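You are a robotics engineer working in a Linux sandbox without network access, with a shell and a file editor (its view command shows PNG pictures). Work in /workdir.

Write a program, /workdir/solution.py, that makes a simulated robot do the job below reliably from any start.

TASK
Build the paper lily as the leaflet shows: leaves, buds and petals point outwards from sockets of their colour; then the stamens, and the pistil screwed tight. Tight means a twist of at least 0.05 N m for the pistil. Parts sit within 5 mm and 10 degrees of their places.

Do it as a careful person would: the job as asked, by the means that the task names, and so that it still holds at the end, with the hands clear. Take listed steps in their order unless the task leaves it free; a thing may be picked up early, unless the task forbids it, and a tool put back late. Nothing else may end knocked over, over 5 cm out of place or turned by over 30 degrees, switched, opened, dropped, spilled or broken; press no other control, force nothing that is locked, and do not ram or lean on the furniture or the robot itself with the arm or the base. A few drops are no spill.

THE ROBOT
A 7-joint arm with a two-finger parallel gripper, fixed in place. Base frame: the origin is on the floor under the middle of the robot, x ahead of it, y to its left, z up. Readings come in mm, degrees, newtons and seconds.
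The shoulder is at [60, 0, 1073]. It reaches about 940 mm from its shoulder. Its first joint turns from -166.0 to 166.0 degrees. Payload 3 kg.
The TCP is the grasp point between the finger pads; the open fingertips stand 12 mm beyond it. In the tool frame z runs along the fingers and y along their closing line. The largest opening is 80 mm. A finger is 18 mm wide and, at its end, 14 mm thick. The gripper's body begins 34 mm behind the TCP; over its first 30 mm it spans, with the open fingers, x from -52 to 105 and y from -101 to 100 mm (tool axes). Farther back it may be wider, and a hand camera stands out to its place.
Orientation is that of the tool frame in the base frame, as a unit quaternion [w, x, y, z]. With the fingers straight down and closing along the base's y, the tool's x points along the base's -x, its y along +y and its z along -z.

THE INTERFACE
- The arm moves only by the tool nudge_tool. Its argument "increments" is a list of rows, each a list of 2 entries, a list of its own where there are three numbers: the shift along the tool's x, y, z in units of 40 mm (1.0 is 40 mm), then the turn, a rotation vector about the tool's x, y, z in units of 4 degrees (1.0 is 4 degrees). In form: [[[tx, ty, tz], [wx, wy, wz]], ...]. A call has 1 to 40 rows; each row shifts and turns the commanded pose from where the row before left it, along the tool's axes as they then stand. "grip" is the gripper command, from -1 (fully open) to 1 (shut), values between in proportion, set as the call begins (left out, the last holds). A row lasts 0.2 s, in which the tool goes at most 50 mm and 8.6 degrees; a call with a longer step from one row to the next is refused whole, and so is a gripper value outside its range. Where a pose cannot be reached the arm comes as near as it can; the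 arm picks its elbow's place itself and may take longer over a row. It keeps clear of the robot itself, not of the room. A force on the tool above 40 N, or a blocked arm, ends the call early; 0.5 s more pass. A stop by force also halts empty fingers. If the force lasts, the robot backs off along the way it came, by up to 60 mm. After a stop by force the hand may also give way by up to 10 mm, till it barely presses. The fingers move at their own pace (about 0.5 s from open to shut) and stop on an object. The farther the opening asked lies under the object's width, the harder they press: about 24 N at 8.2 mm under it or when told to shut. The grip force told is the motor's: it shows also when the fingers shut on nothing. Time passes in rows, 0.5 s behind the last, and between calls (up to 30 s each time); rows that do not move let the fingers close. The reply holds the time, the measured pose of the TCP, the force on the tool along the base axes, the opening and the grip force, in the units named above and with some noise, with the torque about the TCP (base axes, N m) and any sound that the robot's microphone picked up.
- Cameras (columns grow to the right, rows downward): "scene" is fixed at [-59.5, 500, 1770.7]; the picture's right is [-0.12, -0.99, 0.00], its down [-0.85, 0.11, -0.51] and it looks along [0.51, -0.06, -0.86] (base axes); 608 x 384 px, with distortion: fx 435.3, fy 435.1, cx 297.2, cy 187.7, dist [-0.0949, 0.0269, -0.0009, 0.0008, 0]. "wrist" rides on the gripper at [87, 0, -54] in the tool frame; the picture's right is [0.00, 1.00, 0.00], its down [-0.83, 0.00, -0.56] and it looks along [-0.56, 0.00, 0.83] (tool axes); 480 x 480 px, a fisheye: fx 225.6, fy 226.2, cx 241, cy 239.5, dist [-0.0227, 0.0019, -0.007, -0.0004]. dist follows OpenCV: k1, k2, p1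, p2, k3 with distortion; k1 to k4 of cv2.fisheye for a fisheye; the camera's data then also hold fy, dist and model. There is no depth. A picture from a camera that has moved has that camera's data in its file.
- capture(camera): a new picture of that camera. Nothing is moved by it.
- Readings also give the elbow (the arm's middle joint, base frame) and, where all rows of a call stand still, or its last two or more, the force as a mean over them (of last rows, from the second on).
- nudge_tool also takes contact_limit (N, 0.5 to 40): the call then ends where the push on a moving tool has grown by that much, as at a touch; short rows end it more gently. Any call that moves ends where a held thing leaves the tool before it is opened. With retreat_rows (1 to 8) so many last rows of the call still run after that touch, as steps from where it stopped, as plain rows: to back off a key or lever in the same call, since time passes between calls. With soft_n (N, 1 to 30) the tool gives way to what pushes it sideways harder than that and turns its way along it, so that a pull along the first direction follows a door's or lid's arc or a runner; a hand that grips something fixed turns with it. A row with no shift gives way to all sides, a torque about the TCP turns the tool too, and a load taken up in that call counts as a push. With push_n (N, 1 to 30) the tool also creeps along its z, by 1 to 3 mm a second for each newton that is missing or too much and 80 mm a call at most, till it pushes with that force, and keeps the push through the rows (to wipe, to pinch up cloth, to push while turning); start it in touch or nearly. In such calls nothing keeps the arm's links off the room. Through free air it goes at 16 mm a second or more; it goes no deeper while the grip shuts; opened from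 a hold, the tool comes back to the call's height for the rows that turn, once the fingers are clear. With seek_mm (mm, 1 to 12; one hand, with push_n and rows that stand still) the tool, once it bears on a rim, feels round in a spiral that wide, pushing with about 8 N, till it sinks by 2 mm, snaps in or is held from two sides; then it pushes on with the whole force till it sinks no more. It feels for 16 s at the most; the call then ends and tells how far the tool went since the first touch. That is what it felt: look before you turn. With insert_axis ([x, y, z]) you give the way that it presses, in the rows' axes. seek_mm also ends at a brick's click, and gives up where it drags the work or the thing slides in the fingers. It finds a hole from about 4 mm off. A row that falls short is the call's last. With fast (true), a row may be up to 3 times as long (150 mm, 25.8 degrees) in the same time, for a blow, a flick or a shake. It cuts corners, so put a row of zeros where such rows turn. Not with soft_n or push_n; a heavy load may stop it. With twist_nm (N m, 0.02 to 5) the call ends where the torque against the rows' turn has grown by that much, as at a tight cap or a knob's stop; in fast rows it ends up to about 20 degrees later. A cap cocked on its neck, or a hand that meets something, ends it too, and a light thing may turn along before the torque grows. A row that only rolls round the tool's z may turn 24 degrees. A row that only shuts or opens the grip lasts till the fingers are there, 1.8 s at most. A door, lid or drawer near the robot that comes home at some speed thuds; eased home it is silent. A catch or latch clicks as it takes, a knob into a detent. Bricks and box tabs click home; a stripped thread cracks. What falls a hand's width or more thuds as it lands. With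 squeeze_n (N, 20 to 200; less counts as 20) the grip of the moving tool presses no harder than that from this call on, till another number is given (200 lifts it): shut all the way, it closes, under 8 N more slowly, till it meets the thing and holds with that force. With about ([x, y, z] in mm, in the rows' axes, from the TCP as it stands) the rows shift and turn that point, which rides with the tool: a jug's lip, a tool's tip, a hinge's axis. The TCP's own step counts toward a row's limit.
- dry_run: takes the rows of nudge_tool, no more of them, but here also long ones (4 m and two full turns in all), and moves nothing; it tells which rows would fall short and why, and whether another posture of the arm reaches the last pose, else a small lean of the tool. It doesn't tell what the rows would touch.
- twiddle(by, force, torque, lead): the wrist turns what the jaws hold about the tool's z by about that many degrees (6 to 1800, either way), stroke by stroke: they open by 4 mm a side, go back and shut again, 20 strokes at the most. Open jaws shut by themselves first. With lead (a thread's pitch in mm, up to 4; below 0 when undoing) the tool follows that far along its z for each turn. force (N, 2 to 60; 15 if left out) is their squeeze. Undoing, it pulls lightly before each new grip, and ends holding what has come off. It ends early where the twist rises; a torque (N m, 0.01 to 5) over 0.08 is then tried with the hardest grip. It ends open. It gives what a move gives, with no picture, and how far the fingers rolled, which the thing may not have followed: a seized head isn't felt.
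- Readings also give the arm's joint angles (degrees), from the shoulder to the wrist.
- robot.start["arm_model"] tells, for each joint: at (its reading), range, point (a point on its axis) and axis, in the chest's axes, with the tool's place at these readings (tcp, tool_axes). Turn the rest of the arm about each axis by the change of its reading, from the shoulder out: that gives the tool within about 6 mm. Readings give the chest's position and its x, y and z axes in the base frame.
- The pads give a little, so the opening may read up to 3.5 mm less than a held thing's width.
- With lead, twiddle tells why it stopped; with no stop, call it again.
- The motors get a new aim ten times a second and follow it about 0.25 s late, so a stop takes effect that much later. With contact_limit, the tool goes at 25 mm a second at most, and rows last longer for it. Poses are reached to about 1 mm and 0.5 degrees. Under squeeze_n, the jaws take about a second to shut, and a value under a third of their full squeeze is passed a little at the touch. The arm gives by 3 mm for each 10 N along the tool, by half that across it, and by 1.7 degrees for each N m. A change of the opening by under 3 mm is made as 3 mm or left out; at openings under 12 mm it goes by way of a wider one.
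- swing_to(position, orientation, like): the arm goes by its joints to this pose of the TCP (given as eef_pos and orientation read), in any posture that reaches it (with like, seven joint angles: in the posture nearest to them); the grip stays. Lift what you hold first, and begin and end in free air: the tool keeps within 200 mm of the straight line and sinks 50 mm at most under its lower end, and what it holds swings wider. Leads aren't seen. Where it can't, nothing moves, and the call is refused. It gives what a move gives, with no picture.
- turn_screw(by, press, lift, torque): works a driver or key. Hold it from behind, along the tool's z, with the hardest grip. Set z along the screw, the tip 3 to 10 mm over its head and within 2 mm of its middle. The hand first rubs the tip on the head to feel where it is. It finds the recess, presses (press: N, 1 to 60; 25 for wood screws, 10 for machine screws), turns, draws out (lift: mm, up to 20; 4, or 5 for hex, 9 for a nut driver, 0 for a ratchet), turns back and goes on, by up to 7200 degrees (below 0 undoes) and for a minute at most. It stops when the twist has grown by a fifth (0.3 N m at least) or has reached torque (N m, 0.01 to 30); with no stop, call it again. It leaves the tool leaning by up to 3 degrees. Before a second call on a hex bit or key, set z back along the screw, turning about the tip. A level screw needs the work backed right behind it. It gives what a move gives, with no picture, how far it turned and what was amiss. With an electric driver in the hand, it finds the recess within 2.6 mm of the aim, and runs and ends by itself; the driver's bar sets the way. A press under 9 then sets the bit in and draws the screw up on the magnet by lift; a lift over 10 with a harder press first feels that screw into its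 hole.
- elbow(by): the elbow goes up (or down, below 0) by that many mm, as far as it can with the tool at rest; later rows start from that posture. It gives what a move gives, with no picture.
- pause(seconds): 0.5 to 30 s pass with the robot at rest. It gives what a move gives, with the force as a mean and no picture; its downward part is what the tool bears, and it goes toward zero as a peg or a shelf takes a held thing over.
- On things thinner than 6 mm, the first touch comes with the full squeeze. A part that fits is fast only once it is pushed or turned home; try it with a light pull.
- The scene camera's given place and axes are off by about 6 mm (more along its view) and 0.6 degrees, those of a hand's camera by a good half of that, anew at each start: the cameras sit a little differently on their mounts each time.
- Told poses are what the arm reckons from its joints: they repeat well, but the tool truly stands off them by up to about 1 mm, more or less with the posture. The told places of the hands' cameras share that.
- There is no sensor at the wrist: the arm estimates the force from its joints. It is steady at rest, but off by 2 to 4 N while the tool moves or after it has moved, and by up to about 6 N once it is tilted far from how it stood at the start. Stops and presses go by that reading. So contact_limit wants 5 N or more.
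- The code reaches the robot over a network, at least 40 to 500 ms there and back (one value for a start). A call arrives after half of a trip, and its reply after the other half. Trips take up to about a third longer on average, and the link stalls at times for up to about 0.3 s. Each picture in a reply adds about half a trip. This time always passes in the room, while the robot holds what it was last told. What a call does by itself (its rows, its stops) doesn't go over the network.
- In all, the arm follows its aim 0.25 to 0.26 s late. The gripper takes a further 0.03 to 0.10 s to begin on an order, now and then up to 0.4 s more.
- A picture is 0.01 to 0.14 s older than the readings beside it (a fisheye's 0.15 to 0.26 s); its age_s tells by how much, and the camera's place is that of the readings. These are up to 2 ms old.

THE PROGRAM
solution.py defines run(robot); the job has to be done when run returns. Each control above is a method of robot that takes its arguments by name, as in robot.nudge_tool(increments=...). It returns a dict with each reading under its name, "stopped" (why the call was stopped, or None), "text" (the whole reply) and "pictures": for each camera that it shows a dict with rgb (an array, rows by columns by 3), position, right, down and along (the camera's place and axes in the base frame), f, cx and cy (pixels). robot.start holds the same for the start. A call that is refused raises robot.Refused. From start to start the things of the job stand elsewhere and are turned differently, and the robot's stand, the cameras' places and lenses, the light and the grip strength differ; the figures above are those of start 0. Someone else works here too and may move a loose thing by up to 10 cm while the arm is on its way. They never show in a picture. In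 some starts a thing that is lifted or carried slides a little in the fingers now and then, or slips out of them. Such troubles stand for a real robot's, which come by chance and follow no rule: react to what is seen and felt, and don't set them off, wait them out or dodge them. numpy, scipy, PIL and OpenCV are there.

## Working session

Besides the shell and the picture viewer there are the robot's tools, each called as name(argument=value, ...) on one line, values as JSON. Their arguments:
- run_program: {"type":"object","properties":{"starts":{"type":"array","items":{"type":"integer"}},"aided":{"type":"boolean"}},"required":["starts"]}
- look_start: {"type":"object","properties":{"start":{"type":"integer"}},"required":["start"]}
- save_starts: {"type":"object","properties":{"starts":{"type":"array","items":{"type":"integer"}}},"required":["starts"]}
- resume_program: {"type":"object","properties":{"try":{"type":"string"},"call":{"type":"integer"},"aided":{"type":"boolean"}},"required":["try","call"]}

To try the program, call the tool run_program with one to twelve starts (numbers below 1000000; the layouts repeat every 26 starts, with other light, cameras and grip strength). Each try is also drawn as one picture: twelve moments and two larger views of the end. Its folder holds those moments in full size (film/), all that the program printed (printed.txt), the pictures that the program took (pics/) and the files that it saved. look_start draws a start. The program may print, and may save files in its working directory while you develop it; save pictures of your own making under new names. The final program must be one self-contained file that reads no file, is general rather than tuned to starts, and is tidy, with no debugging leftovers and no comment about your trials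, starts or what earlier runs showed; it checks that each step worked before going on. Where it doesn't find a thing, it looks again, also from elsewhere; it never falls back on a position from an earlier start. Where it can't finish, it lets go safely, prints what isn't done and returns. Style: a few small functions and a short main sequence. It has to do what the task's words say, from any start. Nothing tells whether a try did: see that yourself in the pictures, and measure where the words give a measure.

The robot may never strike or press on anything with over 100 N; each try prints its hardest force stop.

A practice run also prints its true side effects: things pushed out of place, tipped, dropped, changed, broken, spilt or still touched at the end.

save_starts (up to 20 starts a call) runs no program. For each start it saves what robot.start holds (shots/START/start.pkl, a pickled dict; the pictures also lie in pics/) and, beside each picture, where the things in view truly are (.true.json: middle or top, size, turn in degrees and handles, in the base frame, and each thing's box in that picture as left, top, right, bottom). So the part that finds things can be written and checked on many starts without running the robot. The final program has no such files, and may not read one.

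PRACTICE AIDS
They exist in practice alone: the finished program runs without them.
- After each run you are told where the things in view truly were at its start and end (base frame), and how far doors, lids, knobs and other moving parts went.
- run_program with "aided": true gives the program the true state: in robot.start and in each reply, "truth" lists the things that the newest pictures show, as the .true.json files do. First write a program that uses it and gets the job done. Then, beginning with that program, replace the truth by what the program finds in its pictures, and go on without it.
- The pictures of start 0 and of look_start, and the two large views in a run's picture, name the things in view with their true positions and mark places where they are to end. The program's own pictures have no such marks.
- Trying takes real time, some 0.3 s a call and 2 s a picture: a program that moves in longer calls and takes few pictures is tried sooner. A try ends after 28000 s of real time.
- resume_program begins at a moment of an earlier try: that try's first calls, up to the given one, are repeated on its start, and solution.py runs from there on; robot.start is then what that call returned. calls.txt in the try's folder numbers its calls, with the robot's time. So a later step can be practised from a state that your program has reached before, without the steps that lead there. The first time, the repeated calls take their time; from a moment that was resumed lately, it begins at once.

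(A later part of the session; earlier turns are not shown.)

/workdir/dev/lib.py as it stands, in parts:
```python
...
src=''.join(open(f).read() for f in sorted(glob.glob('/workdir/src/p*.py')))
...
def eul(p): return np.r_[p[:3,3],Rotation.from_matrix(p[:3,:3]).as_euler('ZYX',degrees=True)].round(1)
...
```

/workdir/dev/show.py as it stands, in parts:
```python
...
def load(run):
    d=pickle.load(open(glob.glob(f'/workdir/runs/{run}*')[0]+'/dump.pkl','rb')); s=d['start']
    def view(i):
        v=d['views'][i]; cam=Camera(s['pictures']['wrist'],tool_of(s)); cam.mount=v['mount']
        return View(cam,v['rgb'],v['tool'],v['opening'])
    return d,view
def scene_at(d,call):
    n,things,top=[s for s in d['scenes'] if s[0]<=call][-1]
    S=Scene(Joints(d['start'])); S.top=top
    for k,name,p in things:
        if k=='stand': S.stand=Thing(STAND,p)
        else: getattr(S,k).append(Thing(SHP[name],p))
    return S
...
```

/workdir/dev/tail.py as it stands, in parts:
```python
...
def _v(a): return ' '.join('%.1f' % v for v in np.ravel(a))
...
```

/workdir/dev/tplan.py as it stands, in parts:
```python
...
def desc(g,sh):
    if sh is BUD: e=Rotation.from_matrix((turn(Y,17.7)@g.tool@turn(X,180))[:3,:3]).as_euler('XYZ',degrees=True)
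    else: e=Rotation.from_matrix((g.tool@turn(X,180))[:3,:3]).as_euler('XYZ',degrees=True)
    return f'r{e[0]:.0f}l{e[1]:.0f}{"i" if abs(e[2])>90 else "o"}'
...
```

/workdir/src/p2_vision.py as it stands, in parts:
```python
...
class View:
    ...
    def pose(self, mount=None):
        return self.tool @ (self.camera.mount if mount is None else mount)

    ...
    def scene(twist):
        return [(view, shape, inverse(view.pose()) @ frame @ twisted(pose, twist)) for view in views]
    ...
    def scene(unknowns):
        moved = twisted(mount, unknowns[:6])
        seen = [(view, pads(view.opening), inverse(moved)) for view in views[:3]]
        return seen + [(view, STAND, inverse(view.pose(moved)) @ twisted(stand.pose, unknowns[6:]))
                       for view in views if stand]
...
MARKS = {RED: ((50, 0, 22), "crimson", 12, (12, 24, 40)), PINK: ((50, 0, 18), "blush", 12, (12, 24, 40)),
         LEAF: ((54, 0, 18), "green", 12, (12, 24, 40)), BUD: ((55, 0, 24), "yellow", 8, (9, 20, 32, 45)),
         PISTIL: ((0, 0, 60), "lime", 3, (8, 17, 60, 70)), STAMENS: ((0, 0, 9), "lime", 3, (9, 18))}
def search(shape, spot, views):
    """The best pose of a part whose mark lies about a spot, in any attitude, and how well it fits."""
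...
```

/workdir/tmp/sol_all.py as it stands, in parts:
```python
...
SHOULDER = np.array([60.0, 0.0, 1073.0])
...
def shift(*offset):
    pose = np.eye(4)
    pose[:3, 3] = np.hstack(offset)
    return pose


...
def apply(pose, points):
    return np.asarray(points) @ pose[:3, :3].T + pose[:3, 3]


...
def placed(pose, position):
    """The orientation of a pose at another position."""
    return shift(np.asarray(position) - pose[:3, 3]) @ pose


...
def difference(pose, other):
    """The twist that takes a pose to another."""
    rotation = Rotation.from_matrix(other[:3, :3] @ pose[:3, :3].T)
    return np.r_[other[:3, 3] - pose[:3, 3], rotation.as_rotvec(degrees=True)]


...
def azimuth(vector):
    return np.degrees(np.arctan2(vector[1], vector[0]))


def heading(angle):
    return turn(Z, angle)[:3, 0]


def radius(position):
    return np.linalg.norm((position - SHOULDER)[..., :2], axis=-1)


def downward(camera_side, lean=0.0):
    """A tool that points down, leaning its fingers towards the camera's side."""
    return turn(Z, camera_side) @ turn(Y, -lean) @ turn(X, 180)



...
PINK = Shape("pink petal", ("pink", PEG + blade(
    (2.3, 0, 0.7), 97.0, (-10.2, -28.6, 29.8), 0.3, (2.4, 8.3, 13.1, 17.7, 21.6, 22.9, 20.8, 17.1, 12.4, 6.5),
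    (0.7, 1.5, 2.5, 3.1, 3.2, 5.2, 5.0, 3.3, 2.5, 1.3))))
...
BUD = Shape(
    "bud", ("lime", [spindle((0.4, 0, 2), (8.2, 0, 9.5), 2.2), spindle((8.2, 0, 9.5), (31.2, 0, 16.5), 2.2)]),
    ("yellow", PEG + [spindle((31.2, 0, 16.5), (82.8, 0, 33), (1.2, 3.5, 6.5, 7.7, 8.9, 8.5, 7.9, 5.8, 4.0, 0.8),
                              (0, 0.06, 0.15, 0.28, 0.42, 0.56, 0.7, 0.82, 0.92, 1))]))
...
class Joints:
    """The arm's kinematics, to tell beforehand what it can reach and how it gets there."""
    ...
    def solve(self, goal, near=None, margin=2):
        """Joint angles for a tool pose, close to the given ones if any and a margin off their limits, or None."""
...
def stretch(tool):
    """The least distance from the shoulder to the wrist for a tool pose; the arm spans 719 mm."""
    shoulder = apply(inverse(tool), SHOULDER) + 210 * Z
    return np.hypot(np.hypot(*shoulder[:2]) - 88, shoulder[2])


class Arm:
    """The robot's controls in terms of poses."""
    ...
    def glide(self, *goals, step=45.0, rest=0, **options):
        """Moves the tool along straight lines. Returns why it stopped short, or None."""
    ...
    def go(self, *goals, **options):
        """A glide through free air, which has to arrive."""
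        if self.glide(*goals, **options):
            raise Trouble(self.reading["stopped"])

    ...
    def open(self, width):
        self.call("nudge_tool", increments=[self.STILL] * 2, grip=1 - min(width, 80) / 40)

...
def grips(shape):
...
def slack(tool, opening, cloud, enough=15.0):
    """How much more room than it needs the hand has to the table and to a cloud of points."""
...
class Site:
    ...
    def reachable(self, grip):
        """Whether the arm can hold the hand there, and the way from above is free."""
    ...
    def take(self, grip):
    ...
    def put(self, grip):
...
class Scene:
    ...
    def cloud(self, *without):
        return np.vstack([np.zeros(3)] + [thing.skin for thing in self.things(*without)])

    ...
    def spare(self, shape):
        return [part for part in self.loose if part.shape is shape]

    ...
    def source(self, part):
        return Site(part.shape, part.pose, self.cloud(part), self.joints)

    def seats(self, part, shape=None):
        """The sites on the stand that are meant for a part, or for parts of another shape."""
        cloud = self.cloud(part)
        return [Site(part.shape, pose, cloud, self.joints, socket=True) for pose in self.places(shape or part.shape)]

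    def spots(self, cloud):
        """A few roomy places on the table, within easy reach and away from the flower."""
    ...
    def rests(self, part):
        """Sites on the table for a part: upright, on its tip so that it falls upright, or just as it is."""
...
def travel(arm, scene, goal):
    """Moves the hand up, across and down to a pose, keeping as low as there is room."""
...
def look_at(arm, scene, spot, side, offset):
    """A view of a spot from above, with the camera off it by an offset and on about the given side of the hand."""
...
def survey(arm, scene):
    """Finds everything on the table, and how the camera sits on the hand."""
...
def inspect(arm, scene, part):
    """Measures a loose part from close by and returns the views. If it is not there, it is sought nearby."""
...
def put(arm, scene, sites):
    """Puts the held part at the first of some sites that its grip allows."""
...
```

run_program(starts=[6,11,1,9,4,8])

```text
start 6: the program ran to its end; ended at 1364 s after 591 calls; force stops 0; side effects: none; picture: runs/027_start6/film.png
truly, at the start (base frame, mm): flower stand middle [497.0, 340.0, 809.0], turned -147.0 degrees; paper leaf middle [179.0, 349.0, 749.0], turned 108.0 degrees; paper leaf middle [405.0, 251.0, 745.0], turned -48.0 degrees; paper leaf middle [147.0, 585.0, 745.0], turned 61.0 degrees; paper bud middle [548.0, 198.0, 747.0], turned 21.0 degrees; paper bud middle [738.0, -77.0, 750.0], turned -53.0 degrees; pink petal middle [330.0, 741.0, 745.0], turned 131.0 degrees; pink petal middle [386.0, 640.0, 745.0], turned -121.0 degrees; pink petal middle [411.0, 554.0, 745.0], turned 49.0 degrees; red petal middle [681.0, 323.0, 746.0], turned -137.0 degrees; red petal middle [848.0, 123.0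, 746.0], turned 12.0 degrees; red petal middle [765.0, 30.0, 773.0], turned 44.0 degrees; stamen ring middle [510.0, 34.0, 775.0], turned 7.0 degrees; pistil middle [591.0, -13.0, 783.0], turned -136.0 degrees; peg board middle [634.0, 8.0, 750.0], turned -46.0 degrees
truly, at the end (base frame, mm): flower stand middle [497.0, 340.0, 809.0], turned -147.0 degrees; paper leaf middle [176.0, 349.0, 748.0], turned 96.0 degrees; paper leaf middle [552.0, 256.0, 780.0], turned -57.0 degrees; paper leaf middle [543.0, 430.0, 780.0], turned 63.0 degrees; paper bud middle [-10.0, 614.0, 747.0], turned 0.0 degrees; paper bud middle [738.0, -77.0, 750.0], turned -53.0 degrees; pink petal middle [330.0, 741.0, 745.0], turned 131.0 degrees; pink petal middle [386.0, 640.0, 745.0], turned -121.0 degrees; pink petal middle [411.0, 554.0, 745.0], turned 49.0 degrees; red petal middle [681.0, 323.0, 746.0], turned -137.0 degrees; red petal middle [848.0, 123.0, 746.0], turned 12.0 degrees; red petal middle [765.0, 30.0, 773.0], turned 44.0 degrees; stamen ring middle [510.0, 34.0, 775.0], turned 7.0 degrees; pistil middle [591.0, -13.0, 783.0], turned -136.0 degrees
Stopped: it found no way there; nothing moved
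mounted 2 calls 591 cpu 215 troubles 10 ['c170 the fingers meet something on the way to the leaf', 'c205 the fingers meet something on the way to the leaf', 'c292 the fingers meet something on the way to the leaf', 'c360 the fingers meet something on the way to the leaf']

start 11: the program ran to its end; ended at 3266 s after 1719 calls; force stops 0; side effects: none; picture: runs/027_start11/film.png
truly, at the start (base frame, mm): flower stand middle [573.0, 395.0, 809.0], turned -130.0 degrees; paper leaf middle [120.0, 576.0, 749.0], turned 6.0 degrees; paper leaf middle [433.0, 594.0, 745.0], turned 121.0 degrees; paper leaf middle [301.0, 309.0, 745.0], turned -78.0 degrees; paper bud middle [932.0, 46.0, 747.0], turned -169.0 degrees; paper bud middle [766.0, -119.0, 747.0], turned 168.0 degrees; pink petal middle [416.0, 428.0, 745.0], turned -111.0 degrees; pink petal middle [187.0, 731.0, 745.0], turned 171.0 degrees; pink petal middle [347.0, 711.0, 745.0], turned -65.0 degrees; red petal middle [462.0, 262.0, 746.0], turned 20.0 degrees; red petal middle [811.0, 282.0, 746.0], turned 75.0 degrees; red petal middle [581.0, 7.0, 746.0], turned 112.0 degrees; stamen ring middle [673.0, 139.0, 775.0], turned 102.0 degrees; pistil middle [629.0, 85.0, 783.0], turned -135.0 degrees
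truly, at the end (base frame, mm): flower stand middle [573.0, 395.0, 809.0], turned -130.0 degrees; paper leaf middle [478.0, 361.0, 780.0], turned -160.0 degrees; paper leaf middle [590.0, 494.0, 780.0], turned 80.0 degrees; paper leaf middle [650.0, 330.0, 780.0], turned -40.0 degrees; paper bud middle [557.0, 308.0, 786.0], turned -100.0 degrees; paper bud middle [656.0, 425.0, 786.0], turned 20.0 degrees; pink petal middle [510.0, 372.0, 852.0], turned -160.0 degrees; pink petal middle [585.0, 461.0, 852.0], turned 80.0 degrees; pink petal middle [624.0, 351.0, 852.0], turned -40.0 degrees; red petal middle [562.0, 333.0, 865.0], turned -100.0 degrees; red petal middle [632.0, 416.0, 865.0], turned 20.0 degrees; red petal middle [525.0, 435.0, 865.0], turned 140.0 degrees; stamen ring middle [573.0, 395.0, 879.0], turned -12.0 degrees; pistil middle [573.0, 395.0, 902.0], turned 88.0 degrees; leaflet middle [633.0, 668.0, 873.0], turned -49.0 degrees; peg board middle [672.0, 106.0, 750.0], turned -45.0 degrees
mounted 13 calls 1719 cpu 540 troubles 14 ['c229 the bud is not where it was', 'c282 the bud is not where it was', 'c335 the bud is not where it was', 'c386 the bud is not where it was']

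start 1: the program ran to its end; ended at 1015 s after 577 calls; force stops 0; side effects: none; picture: runs/027_start1/film.png
truly, at the start (base frame, mm): flower stand middle [311.0, 391.0, 809.0], turned 63.0 degrees; paper leaf middle [3.0, 668.0, 749.0], turned -52.0 degrees; paper leaf middle [296.0, 846.0, 745.0], turned -45.0 degrees; paper leaf middle [316.0, 637.0, 745.0], turned -48.0 degrees; paper bud middle [554.0, 63.0, 750.0], turned -91.0 degrees; pink petal middle [43.0, 782.0, 749.0], turned -52.0 degrees; pink petal middle [166.0, 477.0, 749.0], turned 85.0 degrees; pink petal middle [402.0, 522.0, 745.0], turned -115.0 degrees; red petal middle [528.0, 396.0, 746.0], turned 41.0 degrees; red petal middle [583.0, 270.0, 773.0], turned 44.0 degrees; red petal middle [636.0, 217.0, 773.0], turned 44.0 degrees; stamen ring middle [776.0, 281.0, 766.0], turned 142.0 degrees; pistil middle [462.0, 173.0, 783.0], turned -136.0 degrees; peg board middle [98.0, 599.0, 750.0], turned -42.0 degrees
truly, at the end (base frame, mm): flower stand middle [311.0, 391.0, 809.0], turned 63.0 degrees; paper leaf middle [316.0, 291.0, 780.0], turned -87.0 degrees; paper leaf middle [292.0, 844.0, 745.0], turned -30.0 degrees; paper leaf middle [221.0, 437.0, 780.0], turned 153.0 degrees; paper bud middle [639.0, -37.0, 747.0], turned 32.0 degrees; paper bud middle [554.0, 63.0, 750.0], turned -91.0 degrees; pink petal middle [43.0, 782.0, 749.0], turned -52.0 degrees; pink petal middle [166.0, 477.0, 749.0], turned 85.0 degrees; pink petal middle [402.0, 522.0, 745.0], turned -115.0 degrees; red petal middle [528.0, 396.0, 746.0], turned 41.0 degrees; red petal middle [583.0, 270.0, 773.0], turned 44.0 degrees; red petal middle [636.0, 217.0, 773.0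], turned 44.0 degrees; pistil middle [462.0, 173.0, 783.0], turned -136.0 degrees; peg board middle [98.0, 599.0, 750.0], turned -42.0 degrees; leaflet middle [564.0, 643.0, 873.0], turned -49.0 degrees
Stopped: the leaf is not where it was
mounted 2 calls 577 cpu 183 troubles 8 ['c212 the leaf is not where it was', 'c264 the leaf is not where it was', 'c316 the leaf is not where it was', 'c368 the leaf is not where it was']

start 9: the program ran to its end; ended at 3039 s after 1556 calls; force stops 0; side effects: none; picture: runs/027_start9/film.png
truly, at the start (base frame, mm): flower stand middle [625.0, 477.0, 809.0], turned 125.0 degrees; paper leaf middle [448.0, 355.0, 745.0], turned -99.0 degrees; paper leaf middle [371.0, 302.0, 745.0], turned 132.0 degrees; paper leaf middle [625.0, 287.0, 745.0], turned -68.0 degrees; paper bud middle [597.0, 80.0, 751.0], turned -149.0 degrees; paper bud middle [722.0, 355.0, 747.0], turned 70.0 degrees; pink petal middle [471.0, 777.0, 745.0], turned -95.0 degrees; pink petal middle [397.0, 609.0, 767.0], turned 45.0 degrees; pink petal middle [299.0, 423.0, 749.0], turned 61.0 degrees; red petal middle [819.0, 207.0, 751.0], turned -114.0 degrees; red petal middle [921.0, -18.0, 746.0], turned 91.0 degrees; red petal middle [814.0, -69.0, 746.0], turned -36.0 degrees; stamen ring middle [683.0, -1.0, 766.0], turned 47.0 degrees; pistil middle [700.0, 85.0, 783.0], turned -135.0 degrees
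truly, at the end (base frame, mm): flower stand middle [593.0, 450.0, 809.0], turned 125.0 degrees; paper leaf middle [685.0, 408.0, 780.0], turned -25.0 degrees; paper leaf middle [584.0, 550.0, 780.0], turned 95.0 degrees; paper leaf middle [511.0, 392.0, 780.0], turned -145.0 degrees; paper bud middle [513.0, 487.0, 786.0], turned 155.0 degrees; paper bud middle [601.0, 362.0, 786.0], turned -85.0 degrees; pink petal middle [480.0, 777.0, 745.0], turned -82.0 degrees; pink petal middle [90.0, 651.0, 745.0], turned -14.0 degrees; pink petal middle [538.0, 411.0, 852.0], turned -145.0 degrees; red petal middle [819.0, 207.0, 751.0], turned -114.0 degrees; red petal middle [921.0, -18.0, 746.0], turned 91.0 degrees; red petal middle [814.0, -69.0, 746.0], turned -36.0 degrees; stamen ring middle [683.0, -1.0, 766.0], turned 47.0 degrees; pistil middle [700.0, 85.0, 783.0], turned -135.0 degrees; peg board middle [318.0, 530.0, 750.0], turned -45.0 degrees; leaflet middle [752.0, 637.0, 873.0], turned -42.0 degrees
Stopped: the pink petal is not where it was
mounted 6 calls 1556 cpu 656 troubles 18 ['c188 the leaf does not go in', 'c379 there is no place for the leaf', 'c381 the leaf slipped out of the fingers', 'c537 the fingers meet something on the way to the bud']

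start 4: the program ran to its end; ended at 1544 s after 988 calls; force stops 0; side effects: none; picture: runs/027_start4/film.png
truly, at the start (base frame, mm): flower stand middle [635.0, 343.0, 809.0], turned 117.0 degrees; paper leaf middle [255.0, 707.0, 745.0], turned 133.0 degrees; paper leaf middle [306.0, 296.0, 745.0], turned 129.0 degrees; paper leaf middle [527.0, 497.0, 745.0], turned -149.0 degrees; paper bud middle [660.0, 235.0, 747.0], turned -79.0 degrees; paper bud middle [588.0, 18.0, 747.0], turned -46.0 degrees; pink petal middle [494.0, 299.0, 745.0], turned -42.0 degrees; pink petal middle [496.0, 572.0, 745.0], turned 55.0 degrees; pink petal middle [469.0, 188.0, 745.0], turned -129.0 degrees; red petal middle [566.0, 150.0, 746.0], turned -53.0 degrees; red petal middle [829.0, 269.0, 746.0], turned 62.0 degrees; red petal middle [854.0, -3.0, 751.0], turned 177.0 degrees; stamen ring middle [817.0, -142.0, 766.0], turned 125.0 degrees; pistil middle [700.0, 14.0, 783.0], turned -135.0 degrees; peg board middle [318.0, 460.0, 750.0], turned -45.0 degrees
truly, at the end (base frame, mm): flower stand middle [635.0, 343.0, 809.0], turned 117.0 degrees; paper leaf middle [546.0, 297.0, 780.0], turned -153.0 degrees; paper leaf middle [641.0, 443.0, 780.0], turned 87.0 degrees; paper leaf middle [720.0, 288.0, 780.0], turned -33.0 degrees; paper bud middle [148.0, 533.0, 745.0], turned 1.0 degrees; paper bud middle [587.0, 21.0, 747.0], turned -47.0 degrees; pink petal middle [494.0, 299.0, 745.0], turned -42.0 degrees; pink petal middle [496.0, 572.0, 745.0], turned 55.0 degrees; pink petal middle [469.0, 188.0, 745.0], turned -129.0 degrees; red petal middle [62.0, 606.0, 746.0], turned 0.0 degrees; red petal middle [854.0, -3.0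, 751.0], turned 177.0 degrees; stamen ring middle [817.0, -142.0, 766.0], turned 125.0 degrees; pistil middle [700.0, 14.0, 783.0], turned -135.0 degrees; peg board middle [742.0, 35.0, 750.0], turned -45.0 degrees
Stopped: the bud is not where it was
mounted 3 calls 988 cpu 189 troubles 11 ['c192 the leaf does not go in', 'c234 the fingers meet something on the way to the leaf', 'c328 the leaf does not go in', 'c636 the bud does not go in']

start 8: the program ran to its end; ended at 1257 s after 527 calls; force stops 0; side effects: none; picture: runs/027_start8/film.png
truly, at the start (base frame, mm): flower stand middle [438.0, 368.0, 809.0], turned -45.0 degrees; paper leaf middle [164.0, 403.0, 754.0], turned 98.0 degrees; paper leaf middle [365.0, 271.0, 745.0], turned -67.0 degrees; paper leaf middle [255.0, 555.0, 749.0], turned 144.0 degrees; paper bud middle [792.0, 31.0, 747.0], turned -91.0 degrees; paper bud middle [574.0, -71.0, 749.0], turned 49.0 degrees; pink petal middle [34.0, 663.0, 749.0], turned -15.0 degrees; pink petal middle [330.0, 648.0, 745.0], turned -13.0 degrees; pink petal middle [393.0, 512.0, 745.0], turned -163.0 degrees; red petal middle [752.0, 253.0, 746.0], turned 28.0 degrees; red petal middle [439.0, 80.0, 746.0], turned 93.0 degrees; red petal middle [585.0, 331.0, 746.0], turned -139.0 degrees; stamen ring middle [804.0, 173.0, 766.0], turned -127.0 degrees; pistil middle [559.0, 85.0, 783.0], turned -135.0 degrees; peg board middle [601.0, 106.0, 750.0], turned -45.0 degrees
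truly, at the end (base frame, mm): flower stand middle [438.0, 368.0, 809.0], turned -45.0 degrees; paper leaf middle [194.0, 400.0, 757.0], turned 77.0 degrees; paper leaf middle [323.0, 328.0, 757.0], turned -84.0 degrees; paper leaf middle [255.0, 555.0, 749.0], turned 144.0 degrees; paper bud middle [792.0, 31.0, 747.0], turned -91.0 degrees; paper bud middle [574.0, -71.0, 749.0], turned 49.0 degrees; pink petal middle [34.0, 663.0, 749.0], turned -15.0 degrees; pink petal middle [330.0, 648.0, 745.0], turned -13.0 degrees; pink petal middle [393.0, 512.0, 745.0], turned -163.0 degrees; red petal middle [752.0, 253.0, 746.0], turned 28.0 degrees; red petal middle [439.0, 80.0, 746.0], turned 93.0 degrees; red petal middle [585.0, 331.0, 746.0], turned -139.0 degrees; stamen ring middle [804.0, 173.0, 766.0], turned -127.0 degrees; pistil middle [559.0, 85.0, 783.0], turned -135.0 degrees; peg board middle [137.0, 559.0, 750.0], turned -39.0 degrees; leaflet middle [622.0, 617.0, 873.0], turned -38.0 degrees
Stopped: the leaf is not where it was
mounted 0 calls 527 cpu 208 troubles 9 ['c104 the leaf is not where it was', 'c141 the leaf is not where it was', 'c196 the leaf is not where it was', 'c251 the leaf is not where it was']
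```

```bash
cd /workdir && cat > lg <<'E'
#!/bin/bash
# lg run from to [pattern]
awk -v a=$2 -v b=$3 '{n=substr($1,2)+0} n>=a && n<=b' /workdir/runs/$1/log.txt | sed 's/  */ /g; s/: the force on the tool changed.*//; s/nudge_tool //; s/-0\.0/0/g; s/ 0\.0/ 0/g; s/{.contact_limit.: \([0-9]*\)}/cl\1/; s/{.squeeze_n.: \([0-9]*\)}/sq\1/' | grep -E "${4:-.}" | cut -c1-${W:-140}
E
chmod +x lg; ./lg 027_start1 200 270; echo; ./lg 027_start8 30 141 | grep -v "search [^l]"
```

```text
c212 gather 
c212 f51 search leaf v 42 43 45 44 q 0.91 d -35.7 40.8 -2.8 58.0 -8.8 -32.1
c212 TROUBLE the leaf is not where it was
c212 recover 
c226 f52 locate_stand flower v 46 47 48 49 q 0.71 (0.71 0.71) d 0.3 -0.7 -0.1 0 0 -0.3
c226 locate_stand -> 311.4 391.4 739.9 62.9 -0.1 0
c226 mount === leaf cpu160
c234 f53 inspect leaf v 50 51 q 0.68 (0.68 0.67) d 0 -1.1 2.5 1.0 -0.5 0.5
c234 inspect -> leaf 252.3 873.7 751.7 -30.3 7.7 58.6 r870 low 1.6
c234 carry none
c234 drag 
c234 free_way -> -45.0 -77.9 0
c239 cl5 op 0 g20 F -1.1 -1.8 2.0 stopped in row 23
c249 f54 inspect leaf v 52 53 q 00 (0.00 00) d 0 0 0 -0.1 0 0
c249 f55 search leaf v 52 53 q 00 d -32.0 -24.5 -68.8 -93.1 -53.9 -82.2
c264 gather 
c264 f56 search leaf v 54 55 57 56 q 0.90 d -36.1 40.6 -2.3 57.9 -7.9 -32.2
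c264 TROUBLE the leaf is not where it was
c264 recover 

c32 gather 
c32 f10 search leaf v 2 7 6 3 q 0.81 d -21.2 53.7 -1.4 7.3 15.1 -65.0
c32 f11 search leaf v 1 8 2 0 q 0.78 d 33.6 -44.0 -1.9 12.0 61.5 131.3
c32 f12 search leaf v 1 0 8 9 q 0.64 d -12.1 -58.5 -10.3 64.4 61.4 86.0
c32 f13 search leaf v 2 7 1 0 q 0.74 d 8.7 -79.5 -39.1 -6.0 4.5 112.8
c32 f14 search leaf v 2 7 3 6 q 0.82 d -52.7 58.0 -28.5 8.5 15.4 -65.4
c32 f15 search leaf v 2 3 7 6 q 0.80 d -16.4 85.5 0.1 8.7 16.2 -65.5
c32 f16 search leaf v 2 1 7 0 q 0.39 d 16.5 -91.6 -15.8 -102.6 -139.7 -36.1
c45 f29 locate_stand flower v 10 11 12 13 q 0.60 (0.60 0.61) d 1.0 -1.8 -0.2 0 0 -0.1
c45 locate_stand -> 438.8 367.0 739.3 -44.9 0 0
c45 survey -> stand 438.8 366.9 739.1 -45.1 -0.1 0 r527 loose 13
c45 shift_stand 
c45 clear 
c55 f30 inspect leaf v 14 15 q 0.95 (0.95 0.95) d 2.0 -1.1 3.2 1.2 -0.7 -1.6
c55 inspect -> leaf 344.8 318.6 753.8 -67.0 16.5 -0.7 r409 low -0.4
c55 carry none
c55 drag 
c55 free_way -> -68.9 57.9 0
c59 cl5 op 0 g31 F 2.2 -0.4 3.3 stopped in row 23
c66 swing_to {} op 30.1 g0 F 1.5 2.1 -0.2 
c74 f31 inspect leaf v 16 17 q 0.61 (0.61 0.60) d 1.2 -1.3 1.7 -0.7 -0.5 -1.1
c74 inspect -> leaf 165.0 350.2 743.5 96.8 -7.9 78.1 r412 low -2.6
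c74 carry none
c74 drag 
c74 free_way -> 56.4 20.5 0
c78 cl5 op 0 g30 F 1.0 -1.3 1.8 stopped in row 26
c91 f32 inspect leaf v 18 19 q 01 (0.01 02) d -0.3 0.1 0.1 0.4 -0.6 0.3
c91 f33 search leaf v 18 19 q 0.33 d -48.9 -58.1 -42.2 14.7 -4.5 74.2
c104 gather 
c104 f34 search leaf v 22 23 21 20 q 0.92 d -12.9 -52.6 -6.1 -133.6 -105.8 -22.0
c104 TROUBLE the leaf is not where it was
c104 recover 
c118 f35 locate_stand flower v 24 25 26 27 q 0.67 (0.67 0.67) d 0.1 -0.1 0 0 0 0.2
c118 locate_stand -> 438.8 366.9 739.1 -44.9 -0.1 0
c118 clear 
c118 mount === leaf cpu179
c122 swing_to {} op 30.1 g0 F -0.9 -0.3 1.8 
c128 f36 inspect leaf v 28 29 q 00 (0.00 00) d 0 0 0 -0.1 0 0.1
c128 f37 search leaf v 28 29 q 07 d 75.0 -33.8 -3.2 -38.2 -126.8 -88.3
c141 gather 
c141 f38 search leaf v 31 30 32 33 q 0.87 d -8.8 49.4 -3.0 57.7 -23.5 -58.5
c141 TROUBLE the leaf is not where it was
c141 recover 
```

```bash
cd /workdir && sed -i 's/s\/ 0\\.0\/ 0\/g; //; s/s\/-0\\.0\/0\/g; //' lg && S=260 P=60 C=5 ./py dev/show.py 027_start1 f53.0 v52 v54 f56.0 v55 && cp tmp/a.png tmp/b.png && S=260 P=60 C=5 ./py dev/show.py 027_start8 f30.0 f31 v18 f34.0 && python3 -c "
import cv2,numpy as np
cv2.imwrite('tmp/a.png',np.vstack([cv2.imread('tmp/b.png'),cv2.imread('tmp/a.png')]))"
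```

```text
(no output)
```

View /workdir/tmp/a.png

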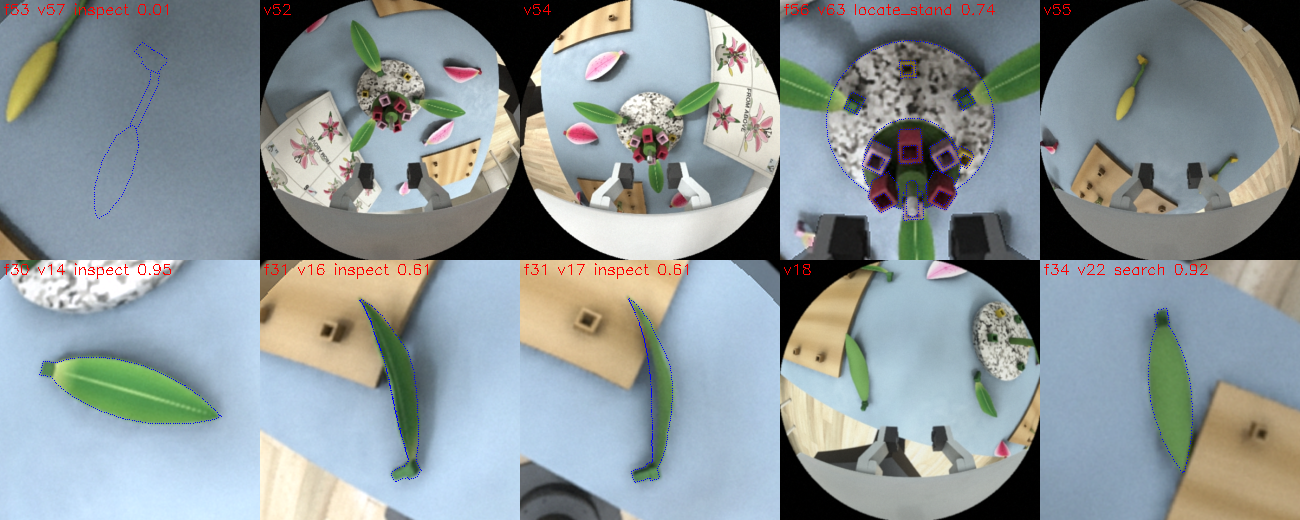

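```bash
cd /workdir && sed -i "s|glob.glob(f'/workdir/runs/{run}\*')\[0\]|'/workdir/runs/'+run|" dev/show.py && for r in 11 9 4; do echo "== $r"; ./lg 027_start$r 0 3000 | grep -A2 -B3 "free_way" | grep -E "inspect ->|free_way|cl5|cl15" | awk '{$1=""; printf "%s |", $0} /cl5/{print ""}' | sed 's/inspect ->//; s/free_way ->//; s/op 0.0 g[0-9]*//; s/stopped in//'; done
```

```text
== 11
  bud 971.7 43.6 744.3 -168.6 -2.5 84.1 r871 low -0.5 |  -68.9 -57.9 0.0 | cl5 op 0.9 g0 F 0.2 -1.7 0.2  row 23 |
  bud 947.2 9.0 747.9 133.6 10.2 -66.7 r849 low -1.2 |  -68.9 -57.9 0.0 | cl5  F -0.1 -1.4 0.2  row 20 |
  bud 935.0 -6.1 746.0 129.1 -19.5 -131.8 r839 low -0.4 |  -68.9 -57.9 0.0 | cl5  F 0.2 0.1 0.2  row 22 |
  bud 923.4 -19.4 746.1 151.3 -22.4 150.0 r831 low -1.4 |  -68.9 -57.9 0.0 | cl5  F 0.7 0.2 0.0  row 21 |
== 9
  pink petal 474.8 822.0 753.2 -94.5 19.6 0.7 r879 low -0.9 |  -45.0 -77.9 0.0 | cl5  F 0.2 0.7 3.3  row 18 |
  pink petal 468.0 822.3 751.8 -82.4 16.0 38.4 r876 low -1.3 |  -45.0 -77.9 0.0 | cl5  F -0.7 1.0 3.8  row 22 |
  pink petal 472.5 821.9 752.8 -82.2 16.7 38.5 r878 low -0.2 |  -45.0 -77.9 0.0 | cl5  F -0.4 -0.8 2.0  row 23 |
  pink petal 477.6 821.6 751.8 -82.1 16.3 38.4 r880 low -1.2 |  -45.0 -77.9 0.0 | cl5  F 0.0 -1.8 2.7  row 22 |
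  pink petal 477.5 821.9 752.0 -82.0 16.3 38.7 r880 low -1.0 |  -45.0 -77.9 0.0 | cl5  F -0.7 -0.6 1.8  row 22 |
  pink petal 477.3 822.1 751.8 -82.0 16.2 38.3 r881 low -1.2 |  -45.0 -77.9 0.0 | cl5  F 0.5 -0.1 2.8  row 24 |
  pink petal 477.3 822.0 751.5 -81.9 16.0 38.3 r881 low -1.6 |  -45.0 -77.9 0.0 | cl5  F -0.1 0.7 1.7  row 18 |
  pink petal 477.5 822.1 751.6 -81.9 16.4 38.6 r881 low -1.5 |  -45.0 -77.9 0.0 | cl5  F -0.4 -0.8 2.8  row 22 |
== 4
  bud 567.9 53.2 745.3 -45.9 0.4 77.8 r523 low -0.5 |  -45.0 77.9 0.0 | cl5  F -0.2 -0.3 2.3  row 23 |
  bud 567.6 54.2 745.4 -46.3 1.8 76.6 r522 low -0.8 |  -45.0 77.9 0.0 | cl5  F 1.3 -1.5 2.4  row 21 |
  bud 567.4 54.8 745.1 -46.1 -0.2 80.8 r522 low -0.0 |  -45.0 77.9 0.0 | cl5  F 1.1 -1.2 2.5  row 21 |
  bud 567.3 55.6 745.1 -46.5 0.9 77.8 r522 low -0.7 |  -45.0 77.9 0.0 | cl5  F 1.0 -1.6 2.8  row 23 |
  bud 567.7 55.2 745.6 -46.7 1.8 77.3 r522 low -0.4 |  -45.0 77.9 0.0 | cl5  F -0.2 0.4 1.4  row 21 |
  bud 567.9 55.5 746.0 -46.9 2.2 77.2 r522 low -0.1 |  -45.0 77.9 0.0 | cl5  F 0.2 -0.8 2.6  row 22 |
  bud 568.7 55.6 745.1 -47.8 1.6 77.4 r522 low -0.9 |  -45.0 77.9 0.0 | cl5  F -0.3 -0.1 3.5  row 22 |
```

```bash
cd /workdir && cat > tmp/only.py <<'E'
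def press_drag(arm, scene, part, lean, mode, way):
    skin = part.skin; under = skin[np.linalg.norm((skin - part.middle)[:, :2], axis=1) < 8]
    tool = placed(downward(azimuth(part.middle - SHOULDER), lean), np.r_[under[:, :2].mean(0), under[:, 2].max()]) @ shift(0, 0, -12)
    arm.open(0); travel(arm, scene, shift(0, 0, 30) @ tool)
    arm.glide(shift(0, 0, -slack(tool, 0, np.zeros((1, 3)), 25)) @ tool, step=1.5, contact_limit=5)
    z0 = arm.pose[2, 3]
    if mode < 5:
        arm.glide(shift(0, 0, -mode) @ arm.aim, step=1, rest=2); f0 = arm.reading['contact_force']; z1 = arm.pose[2, 3]
        r = arm.glide(shift(way) @ arm.aim, step=2, rest=2)
    else:
        arm.glide(arm.aim, rest=6, push_n=mode); f0 = arm.reading['contact_force']; z1 = arm.pose[2, 3]; arm.aim = arm.pose
        r = arm.glide(shift(way) @ arm.aim, step=2, push_n=mode); arm.aim = arm.pose
    f1 = arm.reading['contact_force']; z2 = arm.pose[2, 3]
    arm.go(shift(0, 0, 30) @ arm.aim, step=10); before = part.pose
    views = [look_at(arm, scene, part.middle, azimuth(part.middle - SHOULDER), o * heading(azimuth(part.middle - SHOULDER) + 90)) for o in (-55, 55)]
    part.pose = max([search(part.shape, apply(before, MARKS[part.shape][0]) + way * k, views) for k in (0, .5, 1)], key=lambda f: f[1])[0]
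    print(part.shape.name[:4], 'lean', lean, 'mode', mode, 'F', _v(f0), '/', _v(f1), 'dz', _v([z1 - z0, z2 - z0]), 'way', _v(way[:2]), 'moved', _v(difference(before, part.pose).round()), (r or '')[:30])
def _run(robot):
    arm = Arm(robot); scene = Scene(arm.joints); survey(arm, scene)
    far = max(scene.spare(PINK), key=lambda p: radius(p.middle))
    bud = max(scene.spare(BUD), key=lambda p: np.linalg.norm(p.middle - scene.stand.pose[:3, 3]))
    for part, lean in ((far, 40), (bud, 0)):
        inspect(arm, scene, part)
        for mode in (1.5, 3.5, 7):
            a = heading(azimuth(part.pose[:3, 0])); a = a * np.sign(a @ (SHOULDER - part.middle))
            press_drag(arm, scene, part, lean, mode, 24 * a)
E
./mk tmp/only.py
```

```text
1630 solution.py
```

run_program(starts=[10])

```text
start 10: the program ran to its end; ended at 248 s after 155 calls; force stops 0; side effects: none; picture: runs/028_start10/film.png
truly, at the start (base frame, mm): flower stand middle [568.0, 431.0, 809.0], turned 70.0 degrees; paper leaf middle [410.0, 529.0, 745.0], turned 45.0 degrees; paper leaf middle [147.0, 749.0, 745.0], turned 179.0 degrees; paper leaf middle [487.0, 320.0, 745.0], turned -41.0 degrees; paper bud middle [635.0, 71.0, 773.0], turned 47.0 degrees; paper bud middle [797.0, -8.0, 747.0], turned 129.0 degrees; pink petal middle [285.0, 368.0, 745.0], turned -34.0 degrees; pink petal middle [374.0, 830.0, 745.0], turned -77.0 degrees; pink petal middle [154.0, 510.0, 751.0], turned 50.0 degrees; red petal middle [471.0, 214.0, 746.0], turned -107.0 degrees; red petal middle [650.0, 255.0, 756.0], turned -131.0 degrees; red petal middle [884.0, 281.0, 746.0], turned -27.0 degrees; stamen ring middle [387.0, 273.0, 766.0], turned -122.0 degrees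; pistil middle [594.0, 101.0, 783.0], turned -133.0 degrees; peg board middle [212.0, 566.0, 750.0], turned -45.0 degrees
truly, at the end (base frame, mm): flower stand middle [568.0, 431.0, 809.0], turned 70.0 degrees; paper leaf middle [410.0, 529.0, 745.0], turned 45.0 degrees; paper leaf middle [487.0, 320.0, 745.0], turned -41.0 degrees; paper bud middle [635.0, 71.0, 773.0], turned 47.0 degrees; paper bud middle [775.0, 40.0, 746.0], turned 116.0 degrees; pink petal middle [285.0, 368.0, 745.0], turned -34.0 degrees; pink petal middle [387.0, 819.0, 745.0], turned -91.0 degrees; pink petal middle [154.0, 510.0, 751.0], turned 50.0 degrees; red petal middle [471.0, 214.0, 746.0], turned -107.0 degrees; red petal middle [650.0, 255.0, 756.0], turned -131.0 degrees; red petal middle [884.0, 281.0, 746.0], turned -27.0 degrees; stamen ring middle [387.0, 273.0, 766.0], turned -122.0 degrees; pistil middle [594.0, 101.0, 783.0], turned -133.0 degrees; peg board middle [636.0, 124.0, 750.0], turned -43.0 degrees
pink lean 40 mode 1.5 F -1.1 -1.0 0.8 / -0.2 -0.5 -0.2 dz -0.5 -0.6 way 5.4 -23.4 moved 0.0 0.0 -0.0 0.0 -0.0 -0.0 
pink lean 40 mode 3.5 F -1.6 1.2 -0.3 / -0.7 0.0 -0.3 dz -2.8 -2.5 way 5.4 -23.4 moved -0.0 0.0 0.0 -0.0 0.0 0.0 
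pink lean 40 mode 7 F -1.8 -2.1 5.8 / -4.0 7.1 14.1 dz -0.4 -1.2 way 5.3 -23.4 moved 20.0 -10.0 -3.0 -8.0 37.0 -1.0 
bud lean 0 mode 1.5 F 0.1 -1.8 2.3 / 1.7 -3.8 3.2 dz -0.3 1.0 way -15.2 18.6 moved -11.0 14.0 -0.0 -0.0 0.0 -4.0 
bud lean 0 mode 3.5 F -0.9 -1.4 5.2 / 1.6 -4.9 7.8 dz -0.7 1.0 way -13.9 19.6 moved -10.0 17.0 -0.0 -0.0 0.0 -4.0 
bud lean 0 mode 7 F 1.7 -1.1 7.2 / 3.1 -5.2 5.8 dz -0.4 0.8 way -12.4 20.5 moved -10.0 15.0 4.0 -3.0 -20.0 -3.0 
mounted 0 calls 155 cpu 23 troubles 0 []
```

```bash
cd /workdir && cat > dev/why.py <<'E'
# why.py run call : plan for the part inspected last
from show import *
from tplan import desc
d,view=load(sys.argv[1]); c=int(sys.argv[2]); S=scene_at(d,c); S.joints=Joints(d['start'])
tool=[v for v in d['views'] if v['call']<=c][-1]['tool']; p=min(S.loose,key=lambda p:np.linalg.norm(p.middle-(tool@view(0).camera.mount)[:3,3]+(0,0,160)))
if len(sys.argv)>3: p=min(S.loose,key=lambda p:np.linalg.norm(p.pose[:2,3]-np.array(sys.argv[3:5],float)))
print(p.shape.name,eul(p.pose)); src=S.source(p)
ok=[g for g in grips(p.shape) if src.take(g)<np.inf]; re=[g for g in ok if src.reachable(g)]
print('take',len(ok),[desc(g,p.shape) for g in ok[:14]]); print('reach',len(re),[desc(g,p.shape) for g in re[:14]])
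R=list(S.rests(p)); print('spots',[s[:2] for s in S.spots(S.cloud(p))],'rests',len(R))
for g in re[:4]: print(desc(g,p.shape),sorted((round(float(s.put(g)),1),s.cost,bool(s.reachable(g))) for s in R)[:3],[(round(float(s.put(g)),1),bool(s.reachable(g))) for s in S.seats(p)])
E
./py dev/why.py 027_start8 55;  ./py dev/why.py 027_start8 74; ./lg 027_start6 150 215 | grep -v "search"; ./lg 027_start6 0 600 "TROUBLE|carry" | cut -c1-90
```

```text
leaf [344.8 318.6 753.8 -67.   16.5  -0.7]
take 0 []
reach 0 []
spots [array([692., -94.]), array([ 764., -130.]), array([232., 738.])] rests 72
leaf [165.  350.2 743.5  96.8  -7.9  78.1]
take 0 []
reach 0 []
spots [array([692., -94.]), array([ 764., -130.]), array([232., 738.])] rests 72
c151 f37 inspect leaf v 31 32 q 0.88 (0.88 0.86) d 0.2 0.7 -0.0 2.3 1.6 0.0
c151 inspect -> leaf 523.1 300.3 776.1 -56.8 2.8 -0.0 r553 low 22.1
c151 mount -> MOUNTED
c151 mount === leaf cpu165
c161 f38 inspect leaf v 33 34 q 0.94 (0.94 0.96) d 1.4 -0.3 0.5 -0.0 -2.3 0.5
c161 inspect -> leaf 195.5 301.0 752.6 108.8 12.5 -0.3 r367 low -1.6
c161 carry 1.8 r0l18i socket(518.4 382.6 776.2 63.2 -0.0 -0.0) gap 3.7
c166 f39 pick leaf v 35 q 0.94 d -0.3 -0.2 -0.3 0.8 0.6 0.2
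c166 f40 pick leaf v 33 34 35 q 0.94 d -0.2 0.0 -0.5 0.3 -0.0 -0.1
c170 TROUBLE the fingers meet something on the way to the leaf
c170 recover 
c184 f41 locate_stand flower v 36 37 38 39 q 0.69 (0.69 0.69) d 0.2 0.6 -0.2 -0.0 -0.0 -0.2
c184 locate_stand -> 496.9 340.4 739.4 -147.0 0.0 0.0
c184 mount === leaf cpu167
c193 swing_to {} op 23.0 g0 F -1.0 0.2 -1.5 
c196 f42 inspect leaf v 40 41 q 0.64 (0.34 0.64) d -10.7 -2.3 -2.6 22.1 -67.0 -2.8
c196 inspect -> leaf 184.6 298.7 749.5 94.6 3.0 -71.1 r360 low -0.7
c196 carry 45.3 r60l0i table4(35.9 674.2 812.3 0.0 50.0 0.0) gap 0.0
c201 f43 pick leaf v 42 q 0.83 d 0.3 0.9 0.3 0.6 2.6 0.3
c201 f44 pick leaf v 40 41 42 q 0.71 d -0.3 1.0 0.7 0.4 0.3 -0.1
c205 TROUBLE the fingers meet something on the way to the leaf
c205 recover 
c53 carry 9.3 r-80l0i table6(-50.8 622.7 745.5 0.0 -1.4 79.5) gap 0.0
c82 carry 7.0 r-0l-18o table1(27.6 674.2 755.1 0.0 17.0 0.0) gap 0.0
c111 carry 1.5 r0l18i socket(523.3 300.0 776.2 -56.8 -0.0 0.0) gap 2.3
c161 carry 1.8 r0l18i socket(518.4 382.6 776.2 63.2 -0.0 -0.0) gap 3.7
c170 TROUBLE the fingers meet something on the way to the leaf
c196 carry 45.3 r60l0i table4(35.9 674.2 812.3 0.0 50.0 0.0) gap 0.0
c205 TROUBLE the fingers meet something on the way to the leaf
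c230 carry 1.9 r0l18i socket(519.1 383.1 776.0 62.9 -0.0 -0.0) gap 3.7
c281 carry 44.7 r60l0o table4(67.9 646.2 812.3 0.0 50.0 0.0) gap 0.6
c292 TROUBLE the fingers meet something on the way to the leaf
c318 carry none
c333 carry none
c350 carry 46.9 r75l-6i table4(88.1 680.8 812.3 -60.0 50.0 0.0) gap 0.0
c360 TROUBLE the fingers meet something on the way to the leaf
c383 carry none
c403 carry none
c419 carry none
c436 carry none
c456 carry none
c471 carry none
c488 carry none
c496 TROUBLE the leaf does not get to its seat
c514 TROUBLE it found no way there; nothing moved
c533 TROUBLE it found no way there; nothing moved
c552 TROUBLE it found no way there; nothing moved
c571 TROUBLE it found no way there; nothing moved
c590 TROUBLE it found no way there; nothing moved
```

```bash
cd /workdir && cat > tmp/t10.py <<'E'
from show import *
d,view=load('027_start6'); J=Joints(d['start']); print(J.low,J.high)
for i in (33,34,35,42): v=d['views'][i]; print(i,v['call'],eul(v['tool']),v['angles'],'r%d'%radius(v['tool'][:3,3]),'stretch %d'%stretch(v['tool']),J.solve(v['tool'],margin=8))
E
./py tmp/t10.py; sed -n '165,171p' runs/027_start6/calls.txt; ./lg 027_start6 216 300 | grep -v search | cut -c1-120;  ./lg 027_start6 496 516 | cut -c1-120
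```

```text
[-164.  -99. -164.   28. -164.  -33. -209.] [164.  99. 164. 174. 164. 179. 119.]
33 157 [215.  260.1 972.9  78.1 -14.4 177.9] [ 16.8 -64.3  53.  173.8  63.5  58.8 118.6] r302 stretch 184 None
34 161 [ 182.2  279.1  976.2 -110.9   11.9 -165.8] [ 32.1 -61.2  55.8 173.8  44.9  47.6 -25.2] r304 stretch 198 None
35 166 [ 202.9  307.1  939.7 -110.9   11.9 -165.8] [ 22.8 -44.9  63.5 170.3  46.4  32.4 -26.2] r338 stretch 216 None
42 201 [ 106.6  296.7  977.8   69.1  -15.4 -179.9] [ 126.4  -70.   -55.   173.9  -66.7   64.5 -123.1] r300 stretch 181 None
165 361.6 s nudge_tool
166 361.9 s capture
167 363.7 s nudge_tool
168 366.2 s nudge_tool
169 367.8 s nudge_tool
170 369.6 s nudge_tool
171 371.3 s nudge_tool
c216 swing_to {} op 32.2 g0 F -1.4 2.6 -0.9 
c222 f45 locate_stand flower v 43 44 45 46 q 0.67 (0.67 0.67) d 0.3 -0.0 -0.0 0.0 0.0 -0.1
c222 locate_stand -> 497.2 340.4 739.3 -147.1 0.0 0.0
c222 mount === leaf cpu178
c230 f46 inspect leaf v 47 48 q 0.93 (0.93 0.94) d 1.2 -1.6 2.6 0.1 -0.0 0.2
c230 inspect -> leaf 121.3 540.3 754.2 60.8 16.4 -0.5 r588 low -0.0
c230 carry 1.9 r0l18i socket(519.1 383.1 776.0 62.9 -0.0 -0.0) gap 3.7
c236 f47 pick leaf v 49 q 0.95 d 0.5 0.2 -0.4 -0.6 -0.2 -0.1
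c236 f48 pick leaf v 47 48 49 q 0.93 d 0.3 0.0 0.3 -0.3 0.2 0.1
c241 sq25 op 8.3 g24 F -0.5 1.6 -0.4 
c245 f49 see_held leaf v 50 q 0.96 (0.96 0.97) d -0.3 -0.1 -0.3 -0.1 -1.6 0.2
c245 pick -> held-plan -0.1 -0.1 -0.1 -0.1 -1.2 0.2
c245 insert socket(519.1 383.1 776.0 62.9 -0.0 -0.0) gap 3.0
c250 f50 see_held leaf v 51 q 0.95 (0.95 0.98) d -0.1 -0.0 -0.0 -0.2 -0.1 0.2
c250 f51 aim_at flower v 51 q 0.64 (0.64 0.65) d 0.1 -0.1 0.0 -0.0 -0.0 -0.0
c253 f52 see_held leaf v 52 q 0.28 (0.28 0.27) d 0.0 -0.0 -0.0 -0.1 -0.2 0.1
c253 f53 aim_at stand v 51 52 q 0.55 d 0.2 0.2 0.5 0.0 -0.0 0.2
c257 f54 see_held leaf v 53 q 0.01 (0.01 0.01) d -0.0 -0.0 -0.0 -0.0 -0.0 0.0
c258 let_go off -0.1 0.6 1.1 0.1 -0.0 0.2
c271 f55 inspect leaf v 54 55 q 0.86 (0.86 0.87) d 0.0 0.3 0.1 -3.1 1.1 0.1
c271 inspect -> leaf 519.2 383.5 776.6 63.2 3.3 -0.4 r641 low 22.5
c271 mount -> MOUNTED
c271 mount === leaf cpu180
c281 f56 inspect leaf v 56 57 q 0.69 (0.69 0.67) d 1.1 -1.8 -0.8 -1.5 3.3 0.7
c281 inspect -> leaf 185.3 298.0 749.4 95.4 3.7 -67.4 r360 low 0.1
c281 carry 44.7 r60l0o table4(67.9 646.2 812.3 0.0 50.0 0.0) gap 0.6
c288 f57 pick leaf v 58 q 0.80 d 0.5 0.4 -0.9 1.9 -2.5 -0.2
c288 f58 pick leaf v 56 57 58 q 0.73 d 0.9 0.2 -1.7 1.3 -1.0 0.3
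c292 TROUBLE the fingers meet something on the way to the leaf
c292 recover 
c496 TROUBLE the leaf does not get to its seat
c496 recover 
c510 f75 locate_stand flower v 88 89 90 91 q 0.63 (0.63 0.67) d -0.3 0.4 -0.3 -0.0 0.0 -0.4
c510 locate_stand -> 496.6 340.7 739.1 -147.4 0.0 0.0
c510 mount === leaf cpu212
c514 TROUBLE it found no way there; nothing moved
c514 recover 
```

```bash
cd /workdir && cat > solution.py <<'E'
def run(robot):
    print(robot.start["text"][:700])
    r = robot.nudge_tool(increments=[[[0, 0, 0], [0, 0, 0]]] * 3)
    print(r["eef_pos"], r["stopped"])
E
sed -n '160,166p' runs/027_start6/calls.txt
```

```text
160 356.3 s nudge_tool
161 356.6 s capture
162 358.3 s nudge_tool
163 359.3 s nudge_tool
164 360.6 s nudge_tool
165 361.6 s nudge_tool
166 361.9 s capture
```

resume_program(try="027_start6", call=164)

```text
start 6: the program ran to its end; ended at 362 s after 1 calls; force stops 0; side effects: none; picture: runs/029_start6/film.png
truly, at the start (base frame, mm): flower stand middle [497.0, 340.0, 809.0], turned -147.0 degrees; paper leaf middle [179.0, 349.0, 749.0], turned 108.0 degrees; paper leaf middle [405.0, 251.0, 745.0], turned -48.0 degrees; paper leaf middle [147.0, 585.0, 745.0], turned 61.0 degrees; paper bud middle [548.0, 198.0, 747.0], turned 21.0 degrees; paper bud middle [738.0, -77.0, 750.0], turned -53.0 degrees; pink petal middle [330.0, 741.0, 745.0], turned 131.0 degrees; pink petal middle [386.0, 640.0, 745.0], turned -121.0 degrees; pink petal middle [411.0, 554.0, 745.0], turned 49.0 degrees; red petal middle [681.0, 323.0, 746.0], turned -137.0 degrees; red petal middle [848.0, 123.0, 746.0], turned 12.0 degrees; red petal middle [765.0, 30.0, 773.0], turned 44.0 degrees; stamen ring middle [510.0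, 34.0, 775.0], turned 7.0 degrees; pistil middle [591.0, -13.0, 783.0], turned -136.0 degrees; peg board middle [634.0, 8.0, 750.0], turned -46.0 degrees
truly, at the end (base frame, mm): flower stand middle [497.0, 340.0, 809.0], turned -147.0 degrees; paper leaf middle [179.0, 349.0, 749.0], turned 108.0 degrees; paper leaf middle [552.0, 256.0, 780.0], turned -57.0 degrees; paper leaf middle [147.0, 585.0, 745.0], turned 61.0 degrees; paper bud middle [-10.0, 614.0, 747.0], turned 0.0 degrees; paper bud middle [738.0, -77.0, 750.0], turned -53.0 degrees; pink petal middle [330.0, 741.0, 745.0], turned 131.0 degrees; pink petal middle [386.0, 640.0, 745.0], turned -121.0 degrees; pink petal middle [411.0, 554.0, 745.0], turned 49.0 degrees; red petal middle [681.0, 323.0, 746.0], turned -137.0 degrees; red petal middle [848.0, 123.0, 746.0], turned 12.0 degrees; red petal middle [765.0, 30.0, 773.0], turned 44.0 degrees; stamen ring middle [510.0, 34.0, 775.0], turned 7.0 degrees; pistil middle [591.0, -13.0, 783.0], turned -136.0 degrees; peg board middle [247.0, 460.0, 750.0], turned -45.0 degrees
clock: 360.6
eef_pos: [203.0, 307.3, 939.8]
orientation: [0.154, -0.549, 0.82, -0.043]
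contact_force: [-0.5, 1.9, -1.8]
ft_torque: [-0.15, -0.07, 0.2]
opening: 23.0
gripper_force: 0.1
joint angles: [22.7, -44.9, 63.6, 170.2, 46.3, 32.6, -26.2]
elbow: [-150.0, -8.0, 1323.0]
joints allow a turn about the tool's z of: [0.0, -250.0]
chest position: [0.1, -0.0, 1073.0]
chest axes: [[1.0, 0.0, 0.0], [0.0, 1.0, -0.0001], [0.0, 0.0001, 1.0]]
[203.0, 307.1, 939.9] None
```

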